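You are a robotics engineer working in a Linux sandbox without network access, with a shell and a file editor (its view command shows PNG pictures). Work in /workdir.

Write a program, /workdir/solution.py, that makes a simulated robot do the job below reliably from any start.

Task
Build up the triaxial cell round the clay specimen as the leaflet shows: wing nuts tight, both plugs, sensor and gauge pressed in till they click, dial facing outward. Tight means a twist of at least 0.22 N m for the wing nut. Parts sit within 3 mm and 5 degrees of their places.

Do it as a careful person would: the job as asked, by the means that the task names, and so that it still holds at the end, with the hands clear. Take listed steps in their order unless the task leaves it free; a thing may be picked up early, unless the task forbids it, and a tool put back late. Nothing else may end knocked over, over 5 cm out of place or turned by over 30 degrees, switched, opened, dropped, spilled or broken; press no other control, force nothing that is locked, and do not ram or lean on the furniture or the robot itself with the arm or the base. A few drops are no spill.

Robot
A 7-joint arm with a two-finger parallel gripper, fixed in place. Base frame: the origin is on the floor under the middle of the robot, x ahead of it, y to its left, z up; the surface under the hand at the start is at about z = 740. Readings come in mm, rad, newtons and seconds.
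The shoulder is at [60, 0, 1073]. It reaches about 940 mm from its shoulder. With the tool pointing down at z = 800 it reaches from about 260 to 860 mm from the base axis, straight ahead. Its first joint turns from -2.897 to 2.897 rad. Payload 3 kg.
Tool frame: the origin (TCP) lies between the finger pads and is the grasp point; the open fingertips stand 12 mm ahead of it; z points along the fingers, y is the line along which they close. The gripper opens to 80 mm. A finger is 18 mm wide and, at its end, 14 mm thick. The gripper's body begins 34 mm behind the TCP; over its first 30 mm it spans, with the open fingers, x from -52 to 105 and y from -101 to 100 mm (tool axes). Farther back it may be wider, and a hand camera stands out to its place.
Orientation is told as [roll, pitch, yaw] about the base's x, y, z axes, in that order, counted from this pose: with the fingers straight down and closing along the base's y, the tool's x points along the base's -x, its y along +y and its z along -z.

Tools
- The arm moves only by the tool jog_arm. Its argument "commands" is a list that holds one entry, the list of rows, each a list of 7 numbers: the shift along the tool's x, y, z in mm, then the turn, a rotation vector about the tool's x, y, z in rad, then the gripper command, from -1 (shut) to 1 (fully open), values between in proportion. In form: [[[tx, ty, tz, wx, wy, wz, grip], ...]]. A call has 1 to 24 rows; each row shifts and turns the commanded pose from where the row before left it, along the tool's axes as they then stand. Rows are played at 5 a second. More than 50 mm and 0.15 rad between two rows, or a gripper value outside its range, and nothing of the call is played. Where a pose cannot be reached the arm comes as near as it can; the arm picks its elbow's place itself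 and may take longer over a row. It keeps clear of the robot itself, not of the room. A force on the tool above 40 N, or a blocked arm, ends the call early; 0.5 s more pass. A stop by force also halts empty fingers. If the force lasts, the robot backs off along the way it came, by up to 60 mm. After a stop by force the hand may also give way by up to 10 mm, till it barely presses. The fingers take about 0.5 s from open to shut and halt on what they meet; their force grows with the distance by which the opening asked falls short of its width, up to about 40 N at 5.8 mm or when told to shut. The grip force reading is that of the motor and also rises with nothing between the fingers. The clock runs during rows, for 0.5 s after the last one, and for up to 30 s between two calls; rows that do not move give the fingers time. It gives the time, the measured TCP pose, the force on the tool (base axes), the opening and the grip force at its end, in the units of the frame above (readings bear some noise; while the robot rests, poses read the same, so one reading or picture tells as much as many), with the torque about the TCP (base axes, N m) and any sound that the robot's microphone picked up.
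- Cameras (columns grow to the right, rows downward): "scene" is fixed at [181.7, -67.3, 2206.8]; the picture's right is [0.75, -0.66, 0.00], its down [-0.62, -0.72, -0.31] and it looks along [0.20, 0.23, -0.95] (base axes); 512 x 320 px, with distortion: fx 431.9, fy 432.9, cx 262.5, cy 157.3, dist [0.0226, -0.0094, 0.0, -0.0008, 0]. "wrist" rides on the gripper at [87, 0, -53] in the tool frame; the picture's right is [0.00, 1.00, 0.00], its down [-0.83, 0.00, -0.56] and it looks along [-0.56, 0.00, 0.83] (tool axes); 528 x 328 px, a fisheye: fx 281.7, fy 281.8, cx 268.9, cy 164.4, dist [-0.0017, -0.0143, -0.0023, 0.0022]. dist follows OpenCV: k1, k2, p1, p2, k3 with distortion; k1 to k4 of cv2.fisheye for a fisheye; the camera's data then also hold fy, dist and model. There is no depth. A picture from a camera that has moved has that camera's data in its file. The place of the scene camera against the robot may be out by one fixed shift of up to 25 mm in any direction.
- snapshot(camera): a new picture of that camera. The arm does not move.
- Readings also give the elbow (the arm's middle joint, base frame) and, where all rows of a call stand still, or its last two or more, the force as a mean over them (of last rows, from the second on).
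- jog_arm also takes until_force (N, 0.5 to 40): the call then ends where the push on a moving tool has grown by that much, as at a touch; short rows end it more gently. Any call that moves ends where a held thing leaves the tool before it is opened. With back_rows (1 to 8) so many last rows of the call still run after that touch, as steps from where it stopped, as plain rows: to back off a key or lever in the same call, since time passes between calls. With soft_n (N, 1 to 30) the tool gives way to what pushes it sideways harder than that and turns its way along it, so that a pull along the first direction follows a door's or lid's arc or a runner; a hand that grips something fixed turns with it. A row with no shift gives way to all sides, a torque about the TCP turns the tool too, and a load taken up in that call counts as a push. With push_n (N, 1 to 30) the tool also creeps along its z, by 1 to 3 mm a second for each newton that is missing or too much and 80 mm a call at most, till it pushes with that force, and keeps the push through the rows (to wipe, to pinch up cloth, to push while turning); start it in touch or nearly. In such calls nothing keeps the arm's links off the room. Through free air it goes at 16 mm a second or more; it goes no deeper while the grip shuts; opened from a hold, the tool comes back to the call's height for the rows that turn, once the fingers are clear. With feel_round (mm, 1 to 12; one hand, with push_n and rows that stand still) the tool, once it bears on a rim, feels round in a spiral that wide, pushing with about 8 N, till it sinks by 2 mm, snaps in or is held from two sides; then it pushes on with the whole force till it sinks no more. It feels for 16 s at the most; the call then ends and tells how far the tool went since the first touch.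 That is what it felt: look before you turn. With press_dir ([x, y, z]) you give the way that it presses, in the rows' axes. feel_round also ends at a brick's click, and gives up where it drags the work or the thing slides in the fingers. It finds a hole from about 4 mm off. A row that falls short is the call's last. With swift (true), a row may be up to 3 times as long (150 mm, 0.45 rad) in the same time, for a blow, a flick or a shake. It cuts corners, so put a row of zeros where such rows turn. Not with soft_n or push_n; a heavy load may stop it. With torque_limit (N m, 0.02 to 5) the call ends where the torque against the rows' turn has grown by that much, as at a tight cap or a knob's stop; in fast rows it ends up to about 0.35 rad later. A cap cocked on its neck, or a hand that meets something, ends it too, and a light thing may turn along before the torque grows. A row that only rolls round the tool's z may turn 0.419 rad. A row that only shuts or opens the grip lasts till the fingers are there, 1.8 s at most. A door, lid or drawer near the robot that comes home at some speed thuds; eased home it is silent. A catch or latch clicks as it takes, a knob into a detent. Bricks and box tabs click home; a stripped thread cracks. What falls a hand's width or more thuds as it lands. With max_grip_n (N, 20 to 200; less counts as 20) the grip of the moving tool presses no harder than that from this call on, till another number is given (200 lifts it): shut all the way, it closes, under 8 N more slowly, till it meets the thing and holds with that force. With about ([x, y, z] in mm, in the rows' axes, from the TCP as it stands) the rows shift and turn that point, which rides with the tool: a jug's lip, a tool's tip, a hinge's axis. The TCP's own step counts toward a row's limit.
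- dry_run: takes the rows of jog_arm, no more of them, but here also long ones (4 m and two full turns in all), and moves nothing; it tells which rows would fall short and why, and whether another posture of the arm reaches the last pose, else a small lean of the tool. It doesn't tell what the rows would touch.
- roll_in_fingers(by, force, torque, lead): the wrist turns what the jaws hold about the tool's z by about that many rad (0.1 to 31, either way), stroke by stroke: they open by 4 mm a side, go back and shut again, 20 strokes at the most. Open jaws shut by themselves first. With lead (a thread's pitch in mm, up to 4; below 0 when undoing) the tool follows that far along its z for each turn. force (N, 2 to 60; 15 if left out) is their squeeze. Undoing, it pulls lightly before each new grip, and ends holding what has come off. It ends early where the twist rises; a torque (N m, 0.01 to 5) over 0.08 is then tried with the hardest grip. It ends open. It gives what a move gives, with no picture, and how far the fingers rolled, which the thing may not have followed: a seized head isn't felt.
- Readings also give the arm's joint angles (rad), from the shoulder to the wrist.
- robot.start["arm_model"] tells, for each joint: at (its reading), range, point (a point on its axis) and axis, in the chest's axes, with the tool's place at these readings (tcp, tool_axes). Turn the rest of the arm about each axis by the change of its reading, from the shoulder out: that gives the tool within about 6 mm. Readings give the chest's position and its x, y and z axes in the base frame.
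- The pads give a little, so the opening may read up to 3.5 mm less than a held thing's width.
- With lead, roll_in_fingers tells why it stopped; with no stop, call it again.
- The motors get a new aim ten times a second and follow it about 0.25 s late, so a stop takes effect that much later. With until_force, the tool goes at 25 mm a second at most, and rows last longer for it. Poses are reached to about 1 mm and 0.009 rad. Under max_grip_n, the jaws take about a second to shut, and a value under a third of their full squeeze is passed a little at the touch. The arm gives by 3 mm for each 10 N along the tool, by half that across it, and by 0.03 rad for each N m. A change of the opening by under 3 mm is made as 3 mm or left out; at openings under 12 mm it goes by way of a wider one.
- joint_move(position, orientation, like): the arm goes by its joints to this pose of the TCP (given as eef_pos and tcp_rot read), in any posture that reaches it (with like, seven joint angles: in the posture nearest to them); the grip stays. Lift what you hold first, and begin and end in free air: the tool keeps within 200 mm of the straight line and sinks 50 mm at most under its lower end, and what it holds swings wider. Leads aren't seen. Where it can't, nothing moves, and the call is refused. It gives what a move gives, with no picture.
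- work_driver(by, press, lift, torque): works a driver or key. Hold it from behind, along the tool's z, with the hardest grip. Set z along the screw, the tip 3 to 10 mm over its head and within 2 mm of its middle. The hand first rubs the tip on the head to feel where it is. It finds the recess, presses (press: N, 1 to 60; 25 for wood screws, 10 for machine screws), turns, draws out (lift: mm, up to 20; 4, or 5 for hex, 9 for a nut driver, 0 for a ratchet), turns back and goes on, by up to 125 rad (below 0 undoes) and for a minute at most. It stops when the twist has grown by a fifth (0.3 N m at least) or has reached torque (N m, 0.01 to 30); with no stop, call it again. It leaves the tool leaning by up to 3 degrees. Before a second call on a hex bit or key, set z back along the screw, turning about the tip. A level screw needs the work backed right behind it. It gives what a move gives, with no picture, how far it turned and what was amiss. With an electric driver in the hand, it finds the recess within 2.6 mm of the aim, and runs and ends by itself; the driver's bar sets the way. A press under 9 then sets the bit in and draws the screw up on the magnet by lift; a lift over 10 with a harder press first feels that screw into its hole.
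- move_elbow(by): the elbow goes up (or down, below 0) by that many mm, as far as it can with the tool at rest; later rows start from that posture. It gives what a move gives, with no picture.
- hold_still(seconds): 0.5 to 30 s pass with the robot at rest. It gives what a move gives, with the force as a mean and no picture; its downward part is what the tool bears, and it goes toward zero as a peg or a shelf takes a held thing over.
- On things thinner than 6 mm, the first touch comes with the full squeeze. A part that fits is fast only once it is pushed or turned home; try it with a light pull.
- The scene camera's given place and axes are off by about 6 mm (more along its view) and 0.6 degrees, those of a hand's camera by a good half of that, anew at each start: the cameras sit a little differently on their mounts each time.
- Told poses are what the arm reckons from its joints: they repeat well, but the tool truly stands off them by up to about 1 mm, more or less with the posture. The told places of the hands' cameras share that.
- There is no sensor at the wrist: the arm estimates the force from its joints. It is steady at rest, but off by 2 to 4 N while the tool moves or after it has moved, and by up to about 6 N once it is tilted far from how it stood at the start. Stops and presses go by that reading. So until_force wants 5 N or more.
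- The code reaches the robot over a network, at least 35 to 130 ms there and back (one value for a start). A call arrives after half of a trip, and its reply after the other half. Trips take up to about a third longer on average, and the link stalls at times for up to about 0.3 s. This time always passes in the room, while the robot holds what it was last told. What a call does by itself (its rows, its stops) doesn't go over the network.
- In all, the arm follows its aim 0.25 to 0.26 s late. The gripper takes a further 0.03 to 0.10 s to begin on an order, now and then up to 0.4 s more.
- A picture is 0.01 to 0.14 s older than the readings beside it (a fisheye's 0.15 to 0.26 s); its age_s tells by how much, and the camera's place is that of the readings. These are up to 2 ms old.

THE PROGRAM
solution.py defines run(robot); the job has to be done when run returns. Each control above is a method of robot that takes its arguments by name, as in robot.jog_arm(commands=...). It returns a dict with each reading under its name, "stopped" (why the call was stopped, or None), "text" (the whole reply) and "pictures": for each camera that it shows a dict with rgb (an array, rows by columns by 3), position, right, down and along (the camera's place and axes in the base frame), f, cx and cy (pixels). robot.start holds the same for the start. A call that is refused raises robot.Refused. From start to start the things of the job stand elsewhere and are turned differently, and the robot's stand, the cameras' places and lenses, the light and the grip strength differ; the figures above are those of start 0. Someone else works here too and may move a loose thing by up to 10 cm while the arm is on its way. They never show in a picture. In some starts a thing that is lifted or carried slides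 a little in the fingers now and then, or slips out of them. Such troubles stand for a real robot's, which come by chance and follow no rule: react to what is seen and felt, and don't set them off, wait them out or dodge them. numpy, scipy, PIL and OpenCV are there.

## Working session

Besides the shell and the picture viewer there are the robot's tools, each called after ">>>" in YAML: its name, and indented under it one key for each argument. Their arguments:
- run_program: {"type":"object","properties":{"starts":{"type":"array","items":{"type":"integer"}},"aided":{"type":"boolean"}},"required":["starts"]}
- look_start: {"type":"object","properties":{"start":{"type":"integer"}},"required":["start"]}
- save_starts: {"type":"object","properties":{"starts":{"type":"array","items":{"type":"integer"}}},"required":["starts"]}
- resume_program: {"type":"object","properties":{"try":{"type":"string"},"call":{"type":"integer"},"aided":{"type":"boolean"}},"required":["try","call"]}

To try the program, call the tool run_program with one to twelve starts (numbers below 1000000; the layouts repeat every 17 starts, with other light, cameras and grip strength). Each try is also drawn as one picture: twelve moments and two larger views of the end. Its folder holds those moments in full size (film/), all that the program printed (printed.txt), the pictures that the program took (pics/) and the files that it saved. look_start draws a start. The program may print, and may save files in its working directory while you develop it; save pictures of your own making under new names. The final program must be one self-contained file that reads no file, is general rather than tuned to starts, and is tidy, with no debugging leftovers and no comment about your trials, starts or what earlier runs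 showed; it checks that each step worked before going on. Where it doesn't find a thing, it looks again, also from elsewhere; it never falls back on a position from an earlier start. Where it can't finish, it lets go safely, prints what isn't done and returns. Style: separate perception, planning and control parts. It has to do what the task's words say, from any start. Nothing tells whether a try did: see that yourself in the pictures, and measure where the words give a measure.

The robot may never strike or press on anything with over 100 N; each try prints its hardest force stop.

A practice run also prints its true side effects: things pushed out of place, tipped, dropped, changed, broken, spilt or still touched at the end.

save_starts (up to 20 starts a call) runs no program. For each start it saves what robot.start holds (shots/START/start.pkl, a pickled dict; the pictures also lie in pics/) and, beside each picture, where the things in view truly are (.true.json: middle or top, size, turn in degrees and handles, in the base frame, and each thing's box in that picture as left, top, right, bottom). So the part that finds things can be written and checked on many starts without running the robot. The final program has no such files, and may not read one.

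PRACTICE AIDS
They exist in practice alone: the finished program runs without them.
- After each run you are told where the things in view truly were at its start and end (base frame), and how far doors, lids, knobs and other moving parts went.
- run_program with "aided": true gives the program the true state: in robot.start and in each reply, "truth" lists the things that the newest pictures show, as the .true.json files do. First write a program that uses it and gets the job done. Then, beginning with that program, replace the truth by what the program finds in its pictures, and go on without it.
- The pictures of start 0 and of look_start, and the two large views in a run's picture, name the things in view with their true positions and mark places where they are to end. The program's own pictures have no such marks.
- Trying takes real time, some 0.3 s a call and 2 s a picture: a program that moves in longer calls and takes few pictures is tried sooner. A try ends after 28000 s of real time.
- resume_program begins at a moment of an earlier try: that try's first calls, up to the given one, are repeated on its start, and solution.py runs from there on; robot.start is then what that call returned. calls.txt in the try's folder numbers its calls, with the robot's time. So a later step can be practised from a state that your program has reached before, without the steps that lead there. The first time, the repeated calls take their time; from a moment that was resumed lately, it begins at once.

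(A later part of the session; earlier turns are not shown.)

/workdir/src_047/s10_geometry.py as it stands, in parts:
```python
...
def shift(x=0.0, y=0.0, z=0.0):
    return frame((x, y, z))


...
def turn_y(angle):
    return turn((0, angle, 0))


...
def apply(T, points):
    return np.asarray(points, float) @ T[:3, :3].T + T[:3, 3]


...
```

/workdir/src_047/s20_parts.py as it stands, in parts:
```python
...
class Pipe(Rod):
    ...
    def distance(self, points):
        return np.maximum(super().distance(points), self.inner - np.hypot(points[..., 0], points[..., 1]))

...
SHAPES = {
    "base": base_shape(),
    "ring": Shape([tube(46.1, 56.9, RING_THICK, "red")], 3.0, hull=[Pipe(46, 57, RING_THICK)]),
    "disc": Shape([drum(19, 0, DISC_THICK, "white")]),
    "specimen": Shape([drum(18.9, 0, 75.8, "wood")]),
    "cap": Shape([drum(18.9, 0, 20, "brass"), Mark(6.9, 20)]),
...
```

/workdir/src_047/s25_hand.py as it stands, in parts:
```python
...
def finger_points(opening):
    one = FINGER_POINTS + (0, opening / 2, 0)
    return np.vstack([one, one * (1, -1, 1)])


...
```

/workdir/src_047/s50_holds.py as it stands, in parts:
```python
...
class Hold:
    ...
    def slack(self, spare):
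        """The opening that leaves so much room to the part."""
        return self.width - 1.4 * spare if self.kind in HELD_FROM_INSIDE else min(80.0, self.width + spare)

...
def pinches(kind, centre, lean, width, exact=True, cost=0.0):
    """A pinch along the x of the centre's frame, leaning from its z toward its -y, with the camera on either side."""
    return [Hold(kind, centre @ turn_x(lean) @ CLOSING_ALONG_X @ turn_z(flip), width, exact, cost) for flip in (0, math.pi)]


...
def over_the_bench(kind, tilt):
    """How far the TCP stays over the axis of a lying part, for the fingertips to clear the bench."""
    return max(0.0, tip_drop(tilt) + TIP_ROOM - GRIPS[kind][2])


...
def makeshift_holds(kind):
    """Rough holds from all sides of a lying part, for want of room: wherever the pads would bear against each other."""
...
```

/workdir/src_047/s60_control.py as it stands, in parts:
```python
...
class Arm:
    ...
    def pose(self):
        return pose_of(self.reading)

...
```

```bash
cd /workdir && cat src/s52_plan.py src/s66_job.py
```

```text
# ============================================================================
# Planning, 4: the leaflet's steps, and the transfers that bring a part to its seat
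# ============================================================================

class Seat:
    """A part's place on its host, the way it goes in, and how far over that place it is let go."""

    def __init__(self, name, kind, host, place, way, release=0.0):
        self.name, self.kind, self.host, self.place, self.way, self.release = name, kind, host, place, way, release
        self.part = None

    def pose(self, bench):
        return bench.one(self.host).pose @ shift(*self.place)


def leaflet_seats():
    specimen, upper_disc, cap = PEDESTAL_TOP + DISC_THICK + np.cumsum([0, 76, DISC_THICK])
    wall = PLATE_TOP + RING_THICK
    head = wall + WALL_HEIGHT - HEAD_UNDER
    return [Seat("sealing ring", "ring", "base", (0, 0, PLATE_TOP), "set", 12.0),
            Seat("lower disc", "disc", "base", (0, 0, PEDESTAL_TOP), "set"),
            Seat("specimen", "specimen", "base", (0, 0, specimen), "set"),
            Seat("upper disc", "disc", "base", (0, 0, upper_disc), "set"),
            Seat("loading cap", "cap", "base", (0, 0, cap), "set"),
            Seat("ball", "ball", "base", (0, 0, cap + 23), "drop", 3.5),
            Seat("cell wall", "wall", "base", (0, 0, wall), "slide"),
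            Seat("cell head", "head", "base", (0, 0, head), "slide"),
            *[Seat(f"wing nut {k + 1}", "nut", "head", (*place, HEAD_TOP), "screw", 7.0) for k, place in enumerate(ROD_PLACES)],
            Seat("vent plug", "vent plug", "head", (*VENT_PLACE, HEAD_TOP - 8), "press"),
            Seat("loading ram", "ram", "head", (0, 0, cap + 30 - head), "slide"),
            *[Seat(kind, kind, "base", (*place, PORT_TOP - STEM), "press") for kind, place in PORT_PLACES.items()]]


ANY_SPIN = [turn_z(angle) for angle in np.radians(range(0, 360, 15))]
HALF_TURNS = ANY_SPIN[::12]
TOPPLING = [shift(z=9.5 * abs(math.sin(tilt))) @ turn_x(tilt) @ spin for tilt in (0.0, -0.22, 0.22, -0.48, 0.48) for spin in HALF_TURNS]
SPARES = ((11.0, 0.0), (6.0, 4.0))
CRAMPED = np.array([np.inf, 12.0, 5.0, 1.5, 0.0])
EASY_SPAN, STRAIN = np.array([(1.6, 0, 0.3, 0, 1.5, 0, 0), (10, 0, 8, 0, 6, 0, 0)])


class Stand:
    """A pose in which a part can be left, the spins about its z that make no difference, and the way it gets there."""

    def __init__(self, pose, spins, way="set", host=None, cost=0.0):
        self.pose, self.spins, self.way, self.host, self.cost = pose, spins, way, host, cost


def own_spins(kind, pose):
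    if kind in ("head", "gauge"):
        return [LEVEL]
    if kind == "specimen" and abs(pose[2, 2]) < 0.5:
        return HALF_TURNS + [shift(z=2 * SHAPES[kind].middle[2]) @ turn_x(math.pi) @ spin for spin in HALF_TURNS]
    return HALF_TURNS if kind == "nut" or abs(pose[2, 2]) < 0.5 else ANY_SPIN


def respun(part, like):
    """Of the poses in which the part would look the same, the one that is nearest to the given one."""
    spins = own_spins(part.kind, part.pose)
    if spins is ANY_SPIN:
        spins = [turn_z(heading(part.pose[:3, :3].T @ like[:3, 0]))]
    return min((part.pose @ spin for spin in spins), key=lambda pose: gap(pose, like)[1])


class Transfer:
    """One pick and place. For each end: the part's pose, spun to suit the hold, and the opening of the free fingers."""

    def __init__(self, hold, start, stand, end, cost):
        self.hold, self.stand, self.cost = hold, stand, cost
        (self.start, self.start_opening), (self.end, self.end_opening) = start, end


class Planner:
    """Finds the cheapest chain of transfers for a part, by way of free places on the bench and holes in the rack."""

    def __init__(self, space, bench, part):
        self.space, self.bench, self.part = space, bench, part
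        self.start = Stand(part.pose, own_spins(part.kind, part.pose))
        usual, self.holds = holds_for(part)
        if self.holds:
            self.rate([self.start])
            fair = [self.holds[k] for k in np.argsort(self.start.arrivals)[:60] if np.isfinite(self.start.arrivals[k])]
            usual += [hold for hold in fair if hold.clears(part.shape)][:24]
        self.holds = usual

    def free_spots(self, count=4):
        """Open places on the bench that are in easy reach and not far from the part."""
        kinematics, others = self.space.kinematics, self.bench.besides(self.part)
        spots = np.mgrid[0:900:15, -900:900:15, TABLE_Z:TABLE_Z + 1].reshape(3, -1).T
        radii = np.linalg.norm(spots[:, :2] - kinematics.shoulder[:2], axis=1)
        keep = (radii > 330) & (radii < 760) & (outside(self.bench.footprint, spots) < -0.7 * self.part.shape.size)
        spots, radii, room = spots[keep], radii[keep], np.inf
        points = np.vstack([apply(other.pose, other.shape.skin[::3]) for other in others])
        for height in (-5, 45, 70, 110, 150):
            apart = KDTree(points[points[:, 2] > TABLE_Z + height, :2]).query(spots[:, :2])[0]
            room = np.minimum(room, apart - max(height - 10, 0) / 2 - self.part.shape.size)
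        for _, place in self.bench.traces:
            room = np.minimum(room, np.linalg.norm(spots - place, axis=1) - self.part.shape.size - 40)
        costs = 0.1 * np.maximum(70 - room, 0) + np.abs(radii - 540) / 120
        costs += np.linalg.norm(spots - self.part.middle, axis=1) / 300 + np.where(room < 8, np.inf, 0)
        chosen = []
        while len(chosen) < count and np.isfinite(costs.min(initial=np.inf)):
            chosen.append((spots[costs.argmin()], 0.3 * costs.min()))
            costs[np.linalg.norm(spots - chosen[-1][0], axis=1) < 70] = np.inf
        return chosen

    def bench_stands(self):
        kind, stands = self.part.kind, []
        rests = [shift(z=-SHAPES[kind].skin[:, 2].min())] * (kind not in RACKED)
        if kind in RACKED and kind != "ram" or kind == "nut":
            rests += [lying(GRIPS[kind][2], roll) for roll in (0, math.pi)[:1 + (kind == "gauge")]]
        if self.part.leaning:
            rests.append(raised(self.part.pose, -self.part.bottom))
        for (spot, cost), rest in itertools.product(self.free_spots(), rests):
            middle = apply(rest, SHAPES[kind].middle) * (1, 1, 0)
            spins = TOPPLING if kind == "nut" and rest[2, 2] > 0.9 else own_spins(kind, rest)
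            stands += [Stand(frame(spot) @ yaw @ frame(-middle) @ rest, spins, cost=cost)
                       for yaw in ([LEVEL] if spins is ANY_SPIN else ANY_SPIN[::2])]
        return stands

    def rack_stands(self):
        kind, rack = self.part.kind, self.bench.one("rack")
        if kind not in RACKED or rack is None:
            return []
        stands = [Stand(rack.pose @ shift(x, 0, RACK_TOP - RACKED[kind][1]) @ yaw, own_spins(kind, LEVEL), "slide", rack, 4.0)
                  for x, radius in RACK_HOLES if radius == RACKED[kind][0] for yaw in (ANY_SPIN if kind == "gauge" else [LEVEL])]
        others = [other for other in self.bench.besides(self.part) if other is not rack]
        return [stand for stand in stands if all(overlap(Thing(kind, stand.pose), other) < 0.01 for other in others)]

    def ease(self, tools, holds):
        """For each tool pose, how hard it is for hand and arm to work there, and the opening that suits it."""
        space, costs, openings = self.space, np.full(len(tools), np.inf), np.zeros(len(tools))
        widths = np.array([hold.width for hold in holds])
        fine = (tools[:, 2, 2] < 0.1) & (np.linalg.norm(tools[:, :3, 3] - 207 * tools[:, :3, 2] - space.kinematics.shoulder, axis=1) < 810)
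        for width, (spare, extra) in itertools.product(set(widths), SPARES):
            chosen = np.flatnonzero(fine & (widths == width) & (costs > extra))
            if len(chosen):
                opening = holds[chosen[0]].slack(spare)
                cost = extra + CRAMPED[space.grade(tools[chosen], np.vstack([finger_points(opening), finger_points(width)]))]
                openings[chosen[cost < costs[chosen]]] = opening
                costs[chosen] = np.minimum(costs[chosen], cost)
        chosen = np.flatnonzero(np.isfinite(costs))
        if len(chosen):
            q, room = space.kinematics.reach(tools[chosen])
            rises = space.cruise_lack(tools[chosen], finger_points(80)) + max(self.part.shape.size, 60)
            room = np.minimum(room, space.kinematics.solve(lifted(tools[chosen], rises), q, 15)[1])
            costs[chosen] += np.maximum(np.abs(q) - EASY_SPAN, 0) @ STRAIN + 0.4 * np.abs(q[:, 4])
            costs[chosen] += 25 * np.maximum(0.35 - room, 0) + 5 * np.maximum(tools[chosen, 2, 2] + 0.55, 0)
            costs[chosen[(room < 0.02) | (space.arm_lack(q) > -5)]] = np.inf
        return costs, openings

    def rate(self, stands):
        """For each stand and hold: the cost of working there, and the spin and the opening that go with it."""
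        spins = [stand.pose @ np.array(stand.spins) for stand in stands]
        poses = np.array([hold.pose for hold in self.holds])
        tools = (np.concatenate(spins)[:, None] @ poses).reshape(-1, 4, 4)
        costs, openings = (values.reshape(-1, len(poses)) for values in self.ease(tools, self.holds * (len(tools) // len(poses))))
        first, columns = 0, np.arange(len(poses))
        for stand, choices in zip(stands, spins):
            best = first + costs[first:first + len(choices)].argmin(0)
            stand.costs, stand.ends = costs[best, columns], list(zip(choices[best - first], openings[best, columns]))
            stand.arrivals = stand.costs + [hold.cost for hold in self.holds] + stand.cost + 12
            stand.arrivals[[stand.host is not None and not hold.exact for hold in self.holds]] = np.inf
            first += len(choices)

    def access(self):
        """How hard it is to take the part where it is."""
        self.rate([self.start])
        return float(self.start.arrivals.min()) - 12

    def upright_hold(self):
        """The easiest exact hold on the part where it is, with the part's pose that goes with it."""
        self.rate([self.start])
        k = np.argmin(np.where([hold.exact and hold.cost == 0 for hold in self.holds], self.start.costs, np.inf))
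        return self.holds[k], self.start.ends[k][0]

    def shove(self):
        """The poses between which the shut fingers push the part to where it is easier to take. None if there are none."""
        part, space = self.part, self.space
        pushes = np.vstack([length * circle(16) for length in (25, 45, 65)])
        stands = [Stand(frame(push) @ part.pose, self.start.spins) for push in pushes]
        self.rate(stands)
        costs = np.minimum([stand.arrivals.min() for stand in stands], 30) + np.linalg.norm(pushes, axis=1) / 20
        costs += 0.2 * np.maximum(outside(self.bench.footprint, part.middle + pushes) + 20, 0)
        for share, (margin, weight) in itertools.product((0.3, 0.6, 1.0), ((1, 10.0), (7, 1.5), (20, 1.0))):
            costs += weight * (space.lack([frame(share * push) @ part.pose for push in pushes], part.shape.skin, margin) > 2)
        skin, fingers = apply(part.pose, part.shape.skin) - part.middle, finger_points(0)
        for push in pushes[np.argsort(costs)[:30]]:
            behind = part.middle + unit(push) * ((skin @ unit(push)).min() - 18)
            tools = np.array([tool for tool in touching(np.r_[behind[:2], part.bottom + 2.5])
                              if part.shape.distance(apply(inverse(part.pose) @ tool, fingers)).min() > 1.5])
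            stroke = push + 8 * unit(push)
            for share in (0.0, 0.5, 1.0):
                poses = frame(share * stroke) @ tools.reshape(-1, 4, 4)
                tools = tools[(space.grade(poses, fingers) > 0) & space.reaches(poses)] if len(tools) else tools
            if len(tools):
                start = easiest(space, tools, 0)
                return start, frame(stroke) @ start
        return None

    def first_transfer(self, goal=None):
        """The first transfer on the way to the goal, or to any other place if there is no goal. None if there is none."""
        start = self.start
        self.rate([start] + [goal] * bool(goal))
        for tool in self.part.shunned:
            start.costs = start.costs + [15 * (gap(pose @ hold.pose, tool)[1] < 0.4) for hold, (pose, _) in zip(self.holds, start.ends)]
        stands, further = [goal] * bool(goal), [0.0] * bool(goal)
        if not goal or (start.costs + goal.arrivals).min() > 26:
            stops = self.bench_stands() + self.rack_stands()
            if stops:
                self.rate(stops)
                stands, further = stands + stops, further + list(self.remaining(stops, goal))
        if not stands:
            return None
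        totals = start.costs + np.array([stand.arrivals + cost for stand, cost in zip(stands, further)])
        k, h = np.unravel_index(totals.argmin(), totals.shape)
        return Transfer(self.holds[h], start.ends[h], stands[k], stands[k].ends[h], totals[k, h]) if np.isfinite(totals[k, h]) else None

    @staticmethod
    def remaining(stops, goal):
        """For each stop, the cost of the rest of the way: by one more transfer or up to three."""
        if not goal:
            return np.zeros(len(stops))
        costs, arrivals = np.array([stop.costs for stop in stops]), np.array([stop.arrivals for stop in stops])
        rest = (costs + goal.arrivals).min(1)
        for _ in range(2):
            rest = np.minimum(rest, (costs + (arrivals + rest[:, None]).min(0)).min(1))
        return rest


def foreseen(bench, seats, part):
    """The things round a part as they will stand when the seats that come before its own are filled."""
    things = bench.besides(part)
    for seat in itertools.takewhile(lambda seat: seat.kind != part.kind, (seat for seat in seats if not seat.part)):
        things = [thing for thing in things if thing.fitted or thing.kind != seat.kind]
        host = next(thing for thing in things if thing.kind == seat.host)
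        things.append(Thing(seat.kind, host.pose @ shift(*seat.place)))
        things[-1].fitted = True
    return things


def blockers(kinematics, bench, part):
    """The loose parts near a part: first those without which it is easiest to take."""
    def access_without(other):
        return Planner(Space(kinematics, [t for t in bench.besides(part) if t is not other]), bench, part).access()
    near = [other for other in bench.besides(part) if other.kind in GRIPS and not other.fitted
            and np.linalg.norm(other.middle - part.middle) < 60 + other.shape.size + other.middle[2] - TABLE_Z]
    return sorted(near, key=lambda other: (access_without(other), np.linalg.norm(other.middle - part.middle)))


def goal_of(seat, bench):
    spins = [LEVEL] if seat.kind in ("head", "gauge") else ANY_SPIN
    return Stand(raised(seat.pose(bench), seat.release), spins, seat.way, bench.one(seat.host))
# ============================================================================
# Control, 4: the job
# ============================================================================

TRIES, AWKWARD = 24, 11.0


class Job(Fitter):
    """Works through the leaflet's steps, checks each of them, and sets right what went amiss."""

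    def __init__(self, robot):
        super().__init__(robot)
        self.seats, self.tight, self.misses = leaflet_seats(), False, 0

    def planner(self, part):
        return Planner(self.space(part), self.bench, part)

    def carry(self, part, transfer):
        """Tries one transfer. Tells whether it was made; if not, the hand is empty and clear again."""
        self.misses += 2
        try:
            try:
                if not self.pick(part, transfer):
                    self.misses -= 1
                    return False
                self.misses = 0
                self.place(transfer.stand, transfer.end, transfer.end_opening)
                part.merit += 1
                return True
            except (Missing, Slipped):
                raise
            except Trouble:
                part.shunned.append(transfer.start @ transfer.hold.pose)
                place = (transfer.end if self.arm.load else part.pose)[:3, 3]
                if self.arm.load:
                    self.put_back(transfer.start_opening)
                    self.bench.traces += [(None, place)] * (transfer.stand.host is None)
                self.rise()
                self.look_round(place)
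        except Missing:
            self.find_again(part)
        except Slipped:
            self.arm.load = None
            self.find_again(part, self.arm.pose[:3, 3])
        return False

    def find_again(self, part, place=None):
        self.bench.lose(part, place)
        self.rise()
        self.seek_lost(self.bench.traces[-1])

    def set_aside(self, part):
        """Moves a part to an open place on the bench. Tells whether there is a way to do that."""
        for _ in range(4):
            transfer = self.planner(part).first_transfer()
            if transfer is None:
                return False
            if self.carry(part, transfer) or part not in self.bench.things:
                break
        return True

    def clear_the_way(self):
        """Moves aside, while it is easier, the parts that the growing cell would crowd."""
        for part in [thing for thing in self.bench.things if thing.kind in (*RACKED, "nut")]:
            later = Planner(Space(self.kinematics, foreseen(self.bench, self.seats, part)), self.bench, part).access()
            if later > AWKWARD and part in self.bench.things and self.planner(part).access() < later - 3:
                self.set_aside(part)

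    def work_loose(self, part):
        """Shoves a part that will not be taken to a better place, unless it would topple or roll off, and finds it anew."""
        self.misses = 0
        if part.racked or part.bottom > TABLE_Z + 30:
            return
        self.bench.doubts.append(part.middle)
        stroke = part.summit[2] < part.bottom + 52 and part.kind != "ball" and self.planner(part).shove()
        if stroke:
            with contextlib.suppress(Trouble):
                self.shove(*stroke)
        self.find_again(part)

    def find(self, kind):
        """A loose part of this kind, or None. One that shows nowhere may lie under a part that is propped up."""
        if not self.bench.loose(kind):
            for part in [thing for thing in self.bench.things if thing.leaning]:
                self.bench.traces.append((kind, np.r_[part.middle[:2], TABLE_Z]))
                self.set_aside(part)
        return self.bench.loose(kind) or self.seek(kind)

    def advance(self, part, seat):
        """Does the next thing that brings a part nearer to its seat. Tells whether it is there now."""
        if self.misses > 4:
            self.work_loose(part)
            return False
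        goal = goal_of(seat, self.bench)
        transfer = self.planner(part).first_transfer(goal)
        if transfer:
            return self.carry(part, transfer) and transfer.stand is goal
        if not any(map(self.set_aside, blockers(self.kinematics, self.bench, part))):
            self.misses += 3
            self.look_round(part.middle)
        return False

    def fit(self, seat):
        """Brings a part to its seat. One that is nowhere to be seen may have fallen into place by itself."""
        slack, self.misses, self.arm.heard = 1.6, 0, ""
        for _ in range(TRIES):
            part = found = self.find(seat.kind)
            if not found:
                part = Thing(seat.kind, seat.pose(self.bench))
                self.bench.things.append(part)
                self.look_at([part.pose[:3, 3]])
            if not found or self.advance(part, seat):
                if self.check(seat, part, slack):
                    part.fitted, seat.part = True, part
                    return
                slack += 0.4
            if not self.bench.loose(seat.kind) and not found:
                raise Trouble(f"the {seat.name} is nowhere to be seen")
        raise Trouble(f"the {seat.name} could not be fitted")

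    def check(self, seat, part, slack):
        """Whether the part sits. Where the check itself goes amiss, the cell is looked at anew."""
        for _ in range(3):
            with contextlib.suppress(Trouble):
                return self.sits(seat, part, slack)
            self.rise()
            part.fitted = True
            self.look_round(part.middle)
            part.fitted = False
        raise Trouble(f"the {seat.name} could not be checked")

    def sits(self, seat, part, slack):
        """Checks a part that has just been let go on its seat, and finishes what is left to do on it."""
        bench = self.bench
        if part.kind == "wall":
            bench.confirm(bench.one("base"), [self.look()])
        if part.kind in ("ring", "ball", "wall"):
            part.pose = seat.pose(bench)
        if part.kind == "ring":
            self.press_ring_down()
        if part.kind == "ball":
            return self.feel_height(apply(part.pose, 7 * UP)) > -5 or bench.lose(part)
        if part.kind == "wall":
            return self.stands_right(part, min(apply(part.pose, 49.5 * circle(4) + WALL_HEIGHT * UP), key=self.kinematics.radius))
        if part.kind in ("head", "ram"):
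            return self.stands_right(part, part.summit)
        if part.kind == "nut":
            with contextlib.suppress(Missing):
                return self.run_down(part)
            self.rise()
            return bench.lose(part)
        if seat.way == "press":
            return self.pressed_home(part)
        pictures = [self.look()]
        if not bench.confirm(bench.one("base"), pictures) or not bench.confirm(part, pictures):
            return bench.lose(part)
        return gap(part.pose, seat.pose(bench))[0] < slack + 1.5 * (part.kind == "ring")

    def stands_right(self, part, point):
        """Feels whether a point on the part's top is at its height. A part that stands too high is pressed on once."""
        height = self.feel_height(point)
        if height > 3:
            height = self.feel_height(point, 12.0)
        if height < -3:
            return self.bench.lose(part)
        part.pose = raised(part.pose, height)
        return height <= 3

    def press_ring_down(self):
        """The ring may hang on the boss. Open fingers that come down to the boss's top, both ways across, free it."""
        for angle, force in ((0.0, 12.0), (0.25, 12.0), (-0.25, 20.0)):
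            over = self.bench.one("base").pose @ shift(z=BOSS_TOP + TIP_AHEAD) @ turn_z(angle)
            pairs = [[over @ way @ spin @ FINGERS_DOWN for spin in HALF_TURNS] for way in (LEVEL, turn_z(math.pi / 2))]
            if max(self.pat(easiest(self.space(), pair, 80), 80, force) for pair in pairs) < 2.5:
                return
        raise Trouble("the ring does not go down round the boss")

    def pressed_home(self, part):
        """A push fit that has not clicked yet is pressed on its top."""
        if not self.arm.clicked and self.feel_height(part.summit, 36.0) < -5:
            return self.bench.lose(part)
        return self.arm.clicked

    def tighten(self):
        """Tightens the nuts crosswise. One may ease the others, so it goes round till none of them goes on."""
        nuts, steady = [seat.part for seat in self.seats if seat.kind == "nut"], 0
        for _ in range(24):
            try:
                steady = steady + 1 if self.tighten_nut(nuts[0]) < 2 * RUN_UP else 1
                nuts.append(nuts.pop(0))
            except Trouble:
                steady = 0
                self.rise()
                self.look_round(nuts[0].middle)
            if steady == len(nuts):
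                self.tight = True
                return
        raise Trouble("the nuts do not get tight")

    def work_through(self):
        for seat in [seat for seat in self.seats if not seat.part]:
            if seat.kind in ("wall", "head"):
                self.clear_the_way()
            if seat.kind == "vent plug" and not self.tight:
                self.tighten()
            self.fit(seat)

    def build(self):
        """Does the job. Where it gets stuck, it takes a fresh look at the whole bench and goes on once more."""
        self.survey()
        with contextlib.suppress(Trouble):
            self.work_through()
            return
        self.withdraw()
        self.bench.doubts.clear()
        for turn_aside in (-0.6, 0.6, 0.0):
            self.look_round(apply(turn_z(turn_aside), self.bench.one("base").middle))
        self.work_through()

    def withdraw(self):
        """Sets down whatever the hand still holds, and takes the hand up and away."""
        with contextlib.suppress(Trouble):
            if self.arm.load:
                self.put_back(self.arm.width - 10)
        with contextlib.suppress(Trouble):
            if self.arm.load:
                self.lower(raised(self.arm.aim, TABLE_Z - self.arm.aim[2, 3]))
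                self.let_go(self.arm.width - 10)
        with contextlib.suppress(Trouble):
            self.rise()
            self.arm.follow([raised(self.arm.aim, 60)])

    def undone(self):
        return [seat.name for seat in self.seats if not seat.part] + ["tightening the nuts"] * (not self.tight)


def run(robot):
    job = Job(robot)
    try:
        job.build()
    except (Trouble, robot.Refused) as trouble:
        print(f"Stopped: {trouble}. Not done: {', '.join(job.undone())}.")
    job.withdraw()
```

```bash
cd /workdir && cat src/s60_control.py src/s36_bench.py; cat dev/t47.py
```

```text
# ============================================================================
# Control, 1: moving the hand and working the fingers
# ============================================================================

CARRYING_PACE = 15.0


class Trouble(Exception):
    """A step did not go as meant."""


class Unreachable(Trouble):
    """The arm cannot get to a pose."""


class Missing(Trouble):
    """A thing is not where it was thought to be."""


class Slipped(Trouble):
    """What the fingers held has left them."""


class Arm:
    """Turns wishes about the tool's pose into calls on the robot, and keeps the last reading."""

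    def __init__(self, robot):
        self.robot, self.reading = robot, robot.start
        self.aim, self.opening, self.heard, self.load = self.pose, 80.0, "", None

    @property
    def pose(self):
        return pose_of(self.reading)

    @property
    def joints(self):
        return np.array(self.reading["joint angles"])

    @property
    def width(self):
        return self.reading["width"]

    @property
    def clicked(self):
        """Whether a push fit has been heard to go home, and not to come out again."""
        return max(self.heard.rfind("snap"), self.heard.rfind("click")) > self.heard.rfind("pop")

    @property
    def twisted(self):
        """Whether the last call ended because it met the torque that it was given as a limit."""
        return "torque grew" in self.reading["text"]

    def call(self, name, **arguments):
        self.reading = getattr(self.robot, name)(**arguments)
        self.heard += self.reading["text"]
        return self.reading

    def rows(self, steps):
        return [[*map(float, step[:3, 3]), *map(float, turn_vector(step)), self.opening / 40 - 1] for step in steps]

    def can_follow(self, poses):
        """Asks the robot whether it would reach all these poses, one after the other."""
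        poses = [self.aim, poses[0], *poses[1:-2:1 + len(poses) // 20], *poses[-2:]]
        try:
            reply = self.robot.dry_run(commands=[self.rows(inverse(a) @ b for a, b in zip(poses, poses[1:]))])
        except self.robot.Refused:
            return False
        return "would fall short" not in reply

    def take_posture(self, pose, joints):
        try:
            self.call("joint_move", position=pose[:3, 3].tolist(), orientation=orientation_of(pose).tolist(),
                      like=joints.tolist())
        except self.robot.Refused as refusal:
            raise Unreachable("the arm has no posture for that pose") from refusal
        self.aim = self.pose

    def jog(self, steps, **options):
        """Plays relative steps, each a frame in the tool's axes. Tells whether something stopped them."""
        rows, stopped = self.rows(steps), False
        for first in range(0, len(rows), 24):
            reading = self.call("jog_arm", commands=[rows[first:first + 24]], **options)
            stopped = bool(reading["stopped"]) or "out of reach" in reading["text"]
            if stopped:
                break
        self._track(functools.reduce(np.matmul, steps, self.aim), stopped)
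        if self.load and "left the tool" in self.reading["text"]:
            raise Slipped("the part slipped out of the fingers")
        return stopped

    def _track(self, end, stopped):
        """Reckons where the commanded pose lies now. The readings scatter about it, so they only draw it along."""
        measured = self.pose
        if stopped:
            way = unit(end[:3, 3] - self.aim[:3, 3])
            end = frame(self.aim[:3, 3] + way * (way @ (measured[:3, 3] - self.aim[:3, 3])), end[:3, :3])
        distance, angle = gap(end, measured)
        self.aim = frame(between(end, measured, 1.0 if distance > 1.5 else 0.2)[:3, 3],
                         between(end, measured, 1.0 if angle > 0.012 else 0.1)[:3, :3])

    def follow(self, goals, pace=45.0, **options):
        """Goes through the poses in straight lines, gently at both ends. Tells whether something stopped it."""
        corners = [self.aim] + list(goals)
        care = max(1.0, pace / CARRYING_PACE) if self.load else 1.0
        lengths = [max(care * distance, 330 * angle, 1e-3) for distance, angle in map(gap, corners, corners[1:])]
        marks = np.cumsum([0] + lengths)
        done, stride, poses = 0.0, min(pace, 8.0), corners[:1]
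        while done < marks[-1] - 1e-6:
            left = marks[-1] - done
            stride = min(pace, 1.6 * stride, max(6.0, 0.6 * left))
            done = min(marks[-1], done + stride)
            k = min(len(lengths), int(np.searchsorted(marks, done - 1e-9))) - 1
            poses.append(between(corners[k], corners[k + 1], (done - marks[k]) / lengths[k]))
        return self.jog([inverse(a) @ b for a, b in zip(poses, poses[1:])], **options)

    def move(self, *goals, pace=45.0):
        """A move through free air, which must arrive. From a place where the joints give out, it goes back."""
        way = [self.aim, *goals]
        stopped = self.follow(goals, pace)
        if "out of reach" in self.reading["text"]:
            passed = np.argmin([distance + 330 * angle for distance, angle in (gap(pose, self.pose) for pose in way)])
            self.follow(way[max(passed - 1, 0)::-1], pace)
            raise Unreachable("the arm cannot go that way")
        distance, angle = gap(self.pose, goals[-1])
        if stopped or distance > 8 or angle > 0.05:
            raise Trouble("the arm did not arrive")

    def feel(self, goal, force=5.0, pace=3.0):
        """Goes toward the goal till the tool meets something. Tells whether it did."""
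        return self.follow([goal], pace, until_force=force)

    def roll(self, angle, opening, pace=0.41, **options):
        """Sets the fingers and then rolls the tool about its z. Gives how far it got."""
        count, start, self.opening = math.ceil(abs(angle) / pace), self.pose, opening
        if not self.jog([LEVEL] + [turn_z(angle / count)] * count, **options):
            return angle
        return angle / 2 + wrap(heading((inverse(start) @ self.pose)[:3, 0]) - angle / 2)

    def rest(self, seconds=0.5):
        return self.call("hold_still", seconds=seconds)

    def set_fingers(self, opening, force=200.0):
        self.opening = float(np.clip(opening, 0, 80))
        self.jog([np.eye(4)] * 3, max_grip_n=force)
        return self.width
# ============================================================================
# Perception, 4: what is believed to be on the bench
# ============================================================================

# Things are looked for in rounds, plain ones first, so that they are not taken for the faint ones.
ROUNDS = [["base"], ["leaflet", "head", "rack", "ring", "tray"],
          ["disc", "disc", "specimen", "cap", "gauge", "sensor", "red plug", "vent plug", "holder"],
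          ["wall", "nut", "nut", "nut", "nut"], ["ram"], ["ball"]]
LEAST_MERIT = {"leaflet": 0.5, "wall": 0.04, "ram": 0.08, "nut": 0.08, "ball": 0.1}
FURNISHINGS = ("base", "leaflet", "rack", "tray")
TOPS = {"tray": (7.6, RAIL_TOP), "rack": (RACK_TOP,), "base": (PLATE_TOP,), "head": (HEAD_TOP,)}


def turn_to_vent(head, pictures):
    """The head looks the same after a quarter turn, but for its vent. Turns it so that the vent lies on a dark spot."""
    def darkness(pose):
        points = np.r_[VENT_PLACE, HEAD_TOP] + np.vstack([1.2 * circle(8), 5.5 * circle(8)])
        depths = []
        for picture in pictures:
            pixels = picture.project(apply(pose, points))
            if picture.shows(pixels).all() and not head.shape.hides(points, apply(inverse(pose), picture.eye)).any():
                spot, round_it = sample(picture.tones, pixels)[:, 2].reshape(2, -1)
                depths.append(np.sort(round_it)[1] - spot.mean())
        return max(depths, default=0.1)
    head.pose = max((head.pose @ turn_z(k * math.pi / 2) for k in range(4)), key=darkness)


def add_details(thing, pictures, others):
    if thing.kind == "head":
        turn_to_vent(thing, pictures)
    if thing.kind in ("nut", "gauge") and not thing.upright:
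        thing.pose = tilted(thing, pictures, others).pose


class Bench:
    """The things found so far, and the ways in which new pictures correct them."""

    def __init__(self, camera):
        self.camera, self.things, self.footprint, self.traces, self.doubts = camera, [], [], [], []

    def all(self, kind):
        return [thing for thing in self.things if thing.kind == kind]

    def one(self, kind):
        return next(iter(self.all(kind)), None)

    def loose(self, kind):
        """Of the things of this kind that are not fitted yet, the one that showed best."""
        return max((thing for thing in self.all(kind) if not thing.fitted), key=lambda thing: thing.merit, default=None)

    def besides(self, thing):
        return [other for other in self.things if other is not thing]

    def missing(self):
        kinds = sum(ROUNDS, [])
        for thing in self.things:
            kinds.remove(thing.kind)
        return kinds

    def find(self, kinds, pictures, centre, reach):
        """Looks for things of these kinds round the centre, and takes in those that are found."""
        for round_ in ROUNDS:
            wanted = [kind for kind in kinds if kind in round_]
            if not wanted:
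                continue
            known = [thing for thing in self.things if thing.kind != "tray" or not {"disc", "ring"} & set(wanted)]
            for merit, thing in search(wanted, pictures, known, centre, reach):
                if (thing.kind in wanted and merit > LEAST_MERIT.get(thing.kind, 0.12) and not self.doubted(thing)
                        and all(overlap(thing, other) < 4 for other in self.things)):
                    thing.merit = merit
                    add_details(thing, best_views(thing, pictures), self.things)
                    wanted.remove(thing.kind)
                    self.things.append(thing)
        self.traces = [(kind, place) for kind, place in self.traces if kind in self.missing() + [None]]

    def suspects(self, kind, pictures, centre, reach):
        """What may be a dropped thing of this kind, on the bench or on something else: the likeliest first."""
        floors = [(None, 0.0)] + [(thing, thing.pose[2, 3] + top - TABLE_Z) for thing in self.things for top in TOPS.get(thing.kind, ())
                                  if np.linalg.norm((thing.middle - centre)[:2]) < reach + thing.shape.size]
        rests, found = [rest for rest in RESTS + FALLEN if rest.pose[2, 3] != RAIL_TOP], []
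        for support, floor in floors:
            known = [other for other in self.besides(support)
                     if other.pose[2, 3] > TABLE_Z + floor - 15 or not other.fitted and other.kind != "base"]
            area = (support.middle, support.shape.size) if support and reach > support.shape.size else (centre, reach)
            found += [(merit * self.trust(thing), thing) for merit, thing in search([kind], pictures, known, *area, floor, rests)
                      if abs(sunk(thing, self.things)) < 8]
        return sorted(found, key=lambda pair: -pair[0])

    def trust(self, thing):
        """The cell has many edges and glints of its own, so a small thing that seems to lie on it has to show well."""
        on_the_cell = np.linalg.norm((thing.middle - self.one("base").middle)[:2]) < 125 and thing.bottom > TABLE_Z + 5
        return 0.0 if self.doubted(thing) else 0.42 if on_the_cell else 1.0

    def doubted(self, thing):
        """Whether it lies where something has twice been neither taken nor stirred."""
        return sum(math.dist(place, thing.middle) < 6 for place in self.doubts) > 1

    def adopt(self, kind, pictures, centre):
        """Takes in a dropped thing, if close pictures show one at the centre. Gives it, or None."""
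        trials = self.suspects(kind, pictures, centre, 30)[:3]
        if kind != "ball":
            trials = [tilted(thing, pictures, self.things, True) for _, thing in trials]
            trials = [(Evidence(thing, pictures, self.things).merit * self.trust(thing), thing) for thing in trials]
        trials = [(merit, thing) for merit, thing in trials
                  if sunk(thing, self.things) < 4 and math.dist(thing.middle, centre) < 20 + 0.5 * thing.shape.size]
        merit, best = max(trials, key=lambda pair: pair[0], default=(0, None))
        if merit < 1.4 * LEAST_MERIT.get(kind, 0.12):
            return None
        if kind == "head":
            turn_to_vent(best, pictures)
        best.merit, best.views = 1 + merit, pictures
        self.things.append(best)
        return best

    def lose(self, thing, place=None):
        """Forgets a thing, but for the place round which it may be."""
        self.things.remove(thing)
        self.traces.append((thing.kind, np.r_[(thing.middle if place is None else place)[:2], TABLE_Z]))

    def surroundings(self, thing):
        """What a thing can hide behind, or cannot reach into. The tray carries things."""
        return [other for other in self.besides(thing) if other.kind != "tray" or thing.kind not in ("disc", "ring")]

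    def move(self, thing, pose):
        """The cell moves as a whole with its base or its head, and whatever stands in the rack moves with the rack."""
        change, cell = pose @ inverse(thing.pose), thing.kind == "base" or thing.kind == "head" and thing.fitted
        for other in self.besides(thing):
            if cell and (other.fitted or other.kind == "base") or other.racked and thing.kind == "rack":
                other.pose = change @ other.pose
        thing.pose = pose

    def confirm(self, thing, pictures):
        """Corrects the pose of a thing that should be about where it was. Gives its merit, or 0 if it is not there."""
        def rated(trial, favour=1.0):
            return favour * Evidence(trial, pictures, others).merit, trial
        others, floor = self.surroundings(thing), (thing.bottom - TABLE_Z) * (thing.bottom > TABLE_Z + 5)
        if thing.kind == "ball":
            trials = search_ball(pictures, others, thing.middle, 20, floor)
        else:
            turns = np.radians(range(0, 180, 12)) if thing.kind == "nut" and thing.upright else [0.0]
            trials = [Thing(thing.kind, thing.pose), *comb(thing, pictures, others, turns, 6 if thing.fitted else 12, 1.2, 2)]
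            trials = [rated(settle(trial, pictures, others), favour) for trial, favour in zip(trials, (1.15, 1, 1))]
            if thing.racked:
                trials.append(rated(cocked(thing, pictures, others)))
            if thing.kind not in FURNISHINGS and not thing.upright:
                trials += search([thing.kind], pictures, others, thing.middle, 20, floor, RESTS + FALLEN)
            level = [pair for pair in trials if thing.kind in ("nut", "gauge") and abs(pair[1].pose[2, 1]) > 0.997]
            if level:
                trials.append(rated(tilted(max(level, key=lambda pair: pair[0])[1], pictures, others)))
        merit, best = max(trials, key=lambda pair: pair[0], default=(0.0, thing))
        if merit < 0.7 * LEAST_MERIT.get(thing.kind, 0.12):
            return 0.0
        self.move(thing, best.pose)
        return merit

    def watch(self, thing, picture):
        """Confirms a thing by a new picture and the last few of it, or by the new one alone if they disagree.

        A nut on its rod mirrors the head and may hardly show. It counts as being there if the head is.
        """
        earlier, others = thing.views[-3:], self.surroundings(thing)
        thing.views = earlier + [picture]
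        merit = self.confirm(thing, thing.views)
        if earlier and Evidence(thing, [picture], others).edges < 0.4 * Evidence(thing, earlier, others).edges:
            thing.views = [picture]
            merit = self.confirm(thing, thing.views)
        if not merit and thing.kind == "nut" and thing.bottom > TABLE_Z + WALL_HEIGHT and thing.upright:
            return self.confirm(self.one("head"), [picture])
        return merit

    def review(self, pictures, place, reach):
        """Checks the things within reach of a place, which may have been pushed."""
        for thing in [thing for thing in self.things if np.linalg.norm((thing.middle - place)[:2]) < reach + thing.shape.size]:
            views = best_views(thing, pictures)
            if thing.fitted or thing.kind == "ball" or Evidence(thing, views, self.surroundings(thing)).seen < 1.2:
                continue
            thing.views = []
            if not self.confirm(thing, views):
                if thing.kind in FURNISHINGS:
                    self.relocate(thing, pictures)
                else:
                    self.lose(thing)

    def marks(self, thing):
        """What can show where a thing stands: the thing, and for the base of the closed cell also its head."""
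        return [thing] + [head for head in self.all("head") if head.fitted and thing.kind == "base"]

    def best_shown(self, things, picture):
        """Of these things, the one that the picture shows best, or None if it shows too little of each."""
        things = [thing for thing in things if Outline(picture, thing).share > 0.38]
        return max(things, key=lambda thing: Evidence(thing, [picture], self.besides(thing)).merit, default=None)

    def relocate(self, thing, pictures):
        """Finds a thing that has been moved along with all that it carries."""
        mark = self.marks(thing)[-1]
        others = [other for other in self.besides(thing) if not other.fitted and not other.racked]
        for merit, found in search([mark.kind], pictures, others, mark.middle, 160, mark.pose[2, 3] - TABLE_Z)[:1]:
            poses = [found.pose @ turn_z(k * math.pi / 2) for k in range(1 if mark is thing else 4)]
            if merit > 0.08:
                self.move(mark, min(poses, key=lambda pose: gap(pose, mark.pose)[1]))

    def calibrate_by_fingers(self, pictures):
        align_fingers(self.camera, pictures)
        calibrate(self.camera, pictures, [], [])

    def calibrate_by_base(self, finger_pictures, pictures):
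        """Takes the bench's grey from round the base, and refines the camera's seat with the base's many edges."""
        base = self.one("base")
        spots = np.vstack([base.pose[:3, 3] + radius * circle(60) for radius in (160, 220)])
        greys = [sample(p.rgb, p.project(spots))[p.shows(p.project(spots))] for p in pictures]
        self.camera.grey = np.median(np.vstack(greys), axis=0).astype(np.float32)
        calibrate(self.camera, finger_pictures, [(base, best_views(base, pictures, 6))], self.things)

    def calibrate_by_all(self, finger_pictures, pictures):
        plain = [thing for thing in self.things if thing.kind in ("base", "head", "rack", "ring", "disc", "cap", "holder")]
        calibrate(self.camera, finger_pictures, [(t, best_views(t, pictures, 5)) for t in plain], self.things, (2.5, 2, 1.5))
exec(open('/workdir/dev/lib.py').read())
j=job_of('046_start110/cp597.pkl'); b=j.bench; t=min(b.all('nut'),key=lambda t:np.linalg.norm(t.middle-(720,324,750)))
pl=j.planner(t); print(pl.access(),[(pl.holds[k].width,round(pl.start.arrivals[k]-12,1)) for k in np.argsort(pl.start.arrivals)[:4]], sum(h.width==14 for h in holds_for(t)[0]))
t0=time.time(); s=j.planner(t).shove(); print(s[0][:3,3],(s[1]-s[0])[:3,3],s[0][2,2],time.time()-t0)
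for c in (642,795,892):
    b2,p=look_of('046_start110',c+4) if os.path.exists(f'/workdir/runs/046_start110/look{c+4:04d}.pkl') else look_of('046_start110',min(int(f[-8:-4]) for f in glob.glob('/workdir/runs/046_start110/look*') if int(f[-8:-4])>c))
    t.pose=min(b2.all('nut'),key=lambda t:np.linalg.norm(t.middle-(680,300,750))).pose; s=j.planner(t).shove(); print(t.middle,j.planner(t).access(),s and (s[0][:3,3],(s[1]-s[0])[:3,3],s[0][2,2]))
P=[look_of('046_start117',c) for c in (931,935,939,943,947,951,955)]
b=P[-1][0]; b.footprint=job_of('046_start117/cp810.pkl').bench.footprint
print([(round(m,2),t.middle,t.pose[2,2]) for m,t in b.suspects('nut',[p for _,p in P[:-3]],np.array([669.4,34.2,740]),190)[:3]])
t=b.adopt('nut',[p for _,p in P[-3:]],np.array([691,25,752.])); print(t and (t.middle,t.merit,t.pose[2,:3]))
j=job_of('046_start117/cp810.pkl'); j.bench=b; print(j.planner(t).first_transfer(), j.planner(t).shove()[0][:3,3], b.confirm(t,[P[-1][1]]),t.pose[2,:3])
src=open('/workdir/dev/hook.py').read(); exec(src[src.index('def nut_classes'):src.index('def drag_job')]); print({k:len(v) for k,v in nut_classes(b.loose('nut')).items()})
```

```bash
cd /workdir && cat dev/lg.sh; N=40 W=220 bash dev/lg.sh 047 1525 1580 130; echo; N=40 W=220 bash dev/lg.sh 047 1530 1625 127
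```

```text
# lg.sh run [from] [to] [start]: compact log (V=regex of lines to leave out)
f=$(ls -d /workdir/runs/$(printf %03d $1)_*${4:-}| head -1)/log.txt
awk -v a=${2:-0} -v b=${3:-99999} '{ if (match($0,/^\[[0-9]+\]/)) {n=substr($0,2,RLENGTH-2)+0} if (n>=a && n<=b) print }' $f | sed "s/  */ /g; s/\[ /[/g; s/'//g" | grep -v "${V:-zzzz}" | cut -c1-${W:-190} | awk '{ if ($2=="L") printf " | L%s %s%s", $3,$4,$5; else printf "\n%s", $0 } END {print ""}' | head -${N:-70}


ls: cannot access '/workdir/runs/039_*130': No such file or directory
awk: fatal: cannot open file `/log.txt' for reading: No such file or directory
ls: cannot access '/workdir/runs/039_*127': No such file or directory
awk: fatal: cannot open file `/log.txt' for reading: No such file or directory
```

```bash
cd /workdir && cat > dev/t48.py <<'E'
exec(open('/workdir/dev/lib.py').read())
for w in (14,16,18,20):
    out=[]
    for tilt in range(-30,31,15):
        row=[]
        for about in range(-30,31,15):
            t,a=math.radians(tilt),math.radians(about)
            h=pinches('nut',shift(0,-over_the_bench('nut',t),18)@turn_y(math.pi/2+a)@shift(11),math.pi/2+t,w,False,0)[0]
            row.append(round(float(SHAPES['nut'].distance(apply(h.pose,finger_points(h.slack(6)))).min()),1))
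        out.append(row)
    print(w,out)
import collections
print(collections.Counter((h.width,round(math.degrees(math.asin(abs(h.pose[2,1]))))) for h in makeshift_holds('nut')))
E
python3 dev/build.py && python3 dev/t48.py; grep -n "nut" src/s20_parts.py; grep -n "RACKED\|STEM" src/s20_parts.py | head
```

```text
14 [[-2.1, -2.1, -2.1, -2.0, 0.6], [-1.8, -0.9, -0.6, 0.5, 0.3], [-0.0, 1.0, 1.2, 1.0, -0.0], [0.3, 0.5, -0.6, -0.9, -1.8], [0.6, -2.0, -2.1, -2.1, -2.1]]
16 [[-2.1, -2.1, -2.1, -1.4, 1.5], [-2.0, -0.8, -0.2, 1.1, 0.5], [-0.1, 1.1, 1.6, 1.1, -0.1], [0.5, 1.1, -0.2, -0.8, -2.0], [1.5, -1.4, -2.1, -2.1, -2.1]]
18 [[-2.1, -2.1, -2.1, -0.4, 1.4], [-2.2, -0.8, 0.1, 1.4, 0.3], [-0.3, 1.1, 1.9, 1.1, -0.3], [0.3, 1.4, 0.1, -0.8, -2.2], [1.4, -0.4, -2.1, -2.1, -2.1]]
20 [[-2.1, -2.1, -2.1, 0.6, 1.3], [-2.2, -0.7, 0.4, 1.4, 0.1], [-0.5, 1.2, 2.2, 1.2, -0.5], [0.1, 1.4, 0.4, -0.7, -2.2], [1.3, 0.6, -2.1, -2.1, -2.1]]
Counter({(46, 15): 124, (38, 45): 108, (24, 90): 80, (46, 0): 68, (35, 60): 64, (15, 45): 62, (44, 30): 48, (14, 30): 36, (41, 30): 28, (23, 90): 28, (33, 60): 26, (45, 0): 24, (40, 30): 24, (43, 30): 24, (16, 60): 20, (32, 60): 18, (45, 15): 16, (34, 60): 16, (20, 75): 16, (27, 75): 16, (18, 75): 16, (38, 30): 12, (30, 60): 12, (37, 45): 10, (11, 15): 8, (42, 30): 8, (39, 30): 8, (31, 60): 8, (19, 75): 8, (36, 45): 6, (28, 75): 6, (13, 30): 4, (27, 60): 4, (29, 60): 4, (26, 75): 4})
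73:def nut_shape():
112:    "nut": nut_shape(),
152:        return self.kind in ("nut", "gauge") and abs(self.pose[2, 2]) < 0.9 and abs(self.pose[2, 1]) < 0.997
11:RACK_TOP, RAIL_TOP, STEM = 24.0, 17.0, 12.0
14:RACKED = {"vent plug": (3.5, 8.0), "red plug": (4.5, STEM), "sensor": (4.5, STEM), "gauge": (4.5, STEM), "ram": (6.4, 20.0)}
82:    stem, neck = drum(3.7, 0, STEM, "brass"), Prism(7.4 * circle(6)[:, :2], STEM, 30, turn_z(math.pi / 2), "brass")
115:    "red plug": Shape([drum(3.8, 0, STEM, "brass"), knob(9.9, STEM, 38, 3, "red")], 1.5),
116:    "sensor": Shape([drum(3.8, 0, STEM, "brass"), drum(7.4, STEM, 22, None), knob(10.8, 22, 64, 2.5, "blue")], 1.5),
```

```bash
cd /workdir && N=40 W=220 bash dev/lg.sh 47 1525 1580 130; echo; N=40 W=220 bash dev/lg.sh 47 1530 1625 127; sed -n 66,90p src/s20_parts.py
```

```text
[1526] confirm gauge 0.74 moved [-0. 0.2 0. ] 0.0 TB [-0.6 1. -0.5] t0 y-135 | L0.3 [-0.-0.4]
[1533] picked True 49.0
[1539] in hand gauge TB [-0.9 1. -0. ] t0 y-105
[1539] confirm base 0.25 moved [-1.7 0.4 0. ] 0.006 TB [-1.2 1.6 0.7] t0 y-105
[1542] in hand gauge TB [-1.7 0.4 -0.3] t0 y-105
[1542] confirm base 0.48 moved [0. 0. 0.] 0.0 TB [-1.2 1.6 0.7] t0 y-105
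[1545] jog_ until_force=10.0 [404.7 -74. 829.1] F [-4.1, -16.4, 0.2] w 49.3 [stopped in row 5: touch] | L9.6 [-0.-1.6]
[1546] jog_ [406.2 -75.2 841.4] F [0.0, -5.0, 2.6] w 46.2 [stopped in row 3: the force on the tool passed its limit at 40 N (the readings are from after the stop)]
[1546] TROUBLE place the arm did not arrive
[1546] PUT BACK
[1547] jog_ [404.7 -74.1 867.4] F [-0.9, 1.7, -1.5] w 0.0 [heard: snap, stopped in row 3: the held thing left the tool]
[1547] TROUBLE put_back the part slipped out of the fingers
[1547] LOSE gauge [490.6 -371. 791.5]
[1548] SEEK LOST gauge [404.7 -74.1 740. ]
[1559] jog_ [388.9 -23.8 856.9] F [-0.1, 2.4, -3.2] w 80.0 [stopped in row 10: the force on the tool passed its limit at 40 N (the readings are from after the stop)]
[1563] confirm base 0.44 moved [-0.3 1. -0. ] 0.0 TB [-0.9 0.6 0.7] t0 y-106
[1575] adopt gauge [429.1 136.2 758.6] None TB [-26.1 -207.2 47.4] t0 y-105


[1531] confirm gauge 0.7 moved [-0. 0.1 0. ] 0.0  | L-0.5 [-0.10.3]
[1538] picked True 49.4
[1544] in hand gauge 
[1544] confirm base 0.24 moved [-0. -0.6 -0. ] 0.009 TB [0.4 -0.2 0.8] t0 y-45
[1547] in hand gauge 
[1547] confirm base 0.42 moved [0.1 0. 0. ] 0.0 TB [0.3 -0.2 0.8] t0 y-45
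[1550] jog_ until_force=10.0 [468.6 328.9 821.1] F [-0.7, -0.7, 0.8] w 49.4 [stopped in row 11: touch] | L1.4 [0.20.2]
[1551] jog_ until_force=16.0 [469. 329.1 821.2] F [0.4, -0.7, 1.7] w 49.4 [stopped in row 7: touch]
[1552] jog_ until_force=26.0 [468.4 328.5 820. ] F [0.9, -0.7, 0.9] w 49.4 [heard: snap, stopped in row 10: touch]
[1554] SITS True [-0. 0. 0.]
[1554] CHECKPOINT gauge t 2592.1 cpu 508
[1554] PICK sensor [622.4 -19.4 751. ] cost 15 tilt 15 75 -> press base w 22.0 True 33.0
[1559] confirm sensor 0.36 moved [0.4 0.4 -0. ] 0.008 TB [-0.9 -0.8 0. ] t90 y-79
[1562] confirm sensor 0.1 moved [0. -0.1 0. ] 0.003 TB [63.1 -1.7 0. ] t90 y-81
[1562] confirm sensor 0.13 moved [-17.6 -15.7 0. ] 3.142 TB [20.3 3. 0. ] t90 y-81
[1562] picked False 79.9
[1562] PICK sensor [665.7 -24. 751. ] cost 15 tilt 30 60 -> press base w 22.0 True 33.0
[1567] move by=300 [682.1 -21.2 849.7] F [0.4, -1.2, 2.2] w 79.9 [out of reach, approached as far as the arm can: row 1]
[1567] ELBOW 0.581 0.232
[1569] confirm sensor 0.23 moved [-0.6 -0. 0. ] 0.008 TB [20.8 3.2 -0. ] t90 y-81
[1572] confirm sensor 0.26 moved [-0.1 -0.2 0. ] 0.007 TB [21. 3.3 -0. ] t90 y-81 | L-0.1 [-0.10.3]
[1579] picked True 21.1
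[1584] in hand sensor TB [0.8 0.1 21.3] t180 y151
[1584] confirm head 0.3 moved [-0.1 0.8 -0. ] 0.007 TB [0.9 -0.3 0.2] t0 y-46
[1587] in hand sensor TB [0.6 -0.3 20.9] t180 y150
[1587] confirm base 0.34 moved [-0.6 -0.7 0. ] 0.01 TB [0.9 -0.3 0.8] t0 y-45 | L-6.0 [-0.-0.1]
[1589] TROUBLE place the sensor does not go in
[1589] PUT BACK
[1596] in hand sensor TB [21.3 2.7 -0. ] t90 y-78
[1599] in hand sensor TB [21.3 2.5 0.1] t90 y-78 | L0.2 [-0.4-0.1]
[1605] LOOK ROUND [430. 368.1 766. ]
[1619] confirm base 0.54 moved [0.6 -0.5 -0. ] 0.003 TB [0.4 0.2 0.8] t0 y-45
[1619] confirm tray 0.67 moved [0.2 -0.3 0. ] 0.001 
[1619] PICK sensor [665. -24.3 751. ] cost 18 tilt 0 90 -> press base w 22.0 True 33.0
[1624] confirm sensor 0.15 moved [0.9 -3.7 -0. ] 3.142 TB [20. 3. 0.] t90 y-81
    plate = Prism(corners, HEAD_UNDER, HEAD_TOP, paint="blue")
    bush = Turned([(17, HEAD_TOP), (16, HEAD_TOP), (16, BUSH_TOP), (0, BUSH_TOP)], paint="brass")
    holes = [Mark(4.3, HEAD_TOP, shift(*place)) for place in ROD_PLACES]
    holes += [Mark(5.8, BUSH_TOP), Mark(2.95, HEAD_TOP, shift(*VENT_PLACE))]
    return Shape([plate, bush] + holes, 2.5, hull=[plate, Rod(46, 0, HEAD_UNDER)] + bush.solids())


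def nut_shape():
    wing = [(8, 1.0), (9.9, 1.0), (22.8, 12.4), (22.5, 21.2), (19.8, 23.8), (12.4, 22.9), (8.5, 12)]
    wings = [Prism(wing, -2.5, 2.5, turn_z(a) @ ON_ITS_BACK, "grey") for a in (0, math.pi)]
    return Shape([drum(9.5, 0, 12, "grey"), Mark(4.8, 12), Mark(4.8, 0, turn_x(math.pi))] + wings, 1.5)


def gauge_shape():
    """The dial looks along -y."""
    case = Turned([(0, -11), (22.4, -11), (24.9, -8.5), (24.9, 8.5), (22.4, 11), (0, 11)], DIAL @ ON_ITS_BACK, "black")
    stem, neck = drum(3.7, 0, STEM, "brass"), Prism(7.4 * circle(6)[:, :2], STEM, 30, turn_z(math.pi / 2), "brass")
    return Shape([stem, neck, case, Mark(22.3, 11, case.at, "white")], 1.5,
                 hull=stem.solids() + [neck, Rod(25, -11, 11, case.at)])


def rack_shape():
    return Shape([block((-134.9, 134.9), (-25.9, 25.9), (0, RACK_TOP), paint="wood")]
                 + [Mark(radius, RACK_TOP, shift(x)) for x, radius in RACK_HOLES], 2.5)
```

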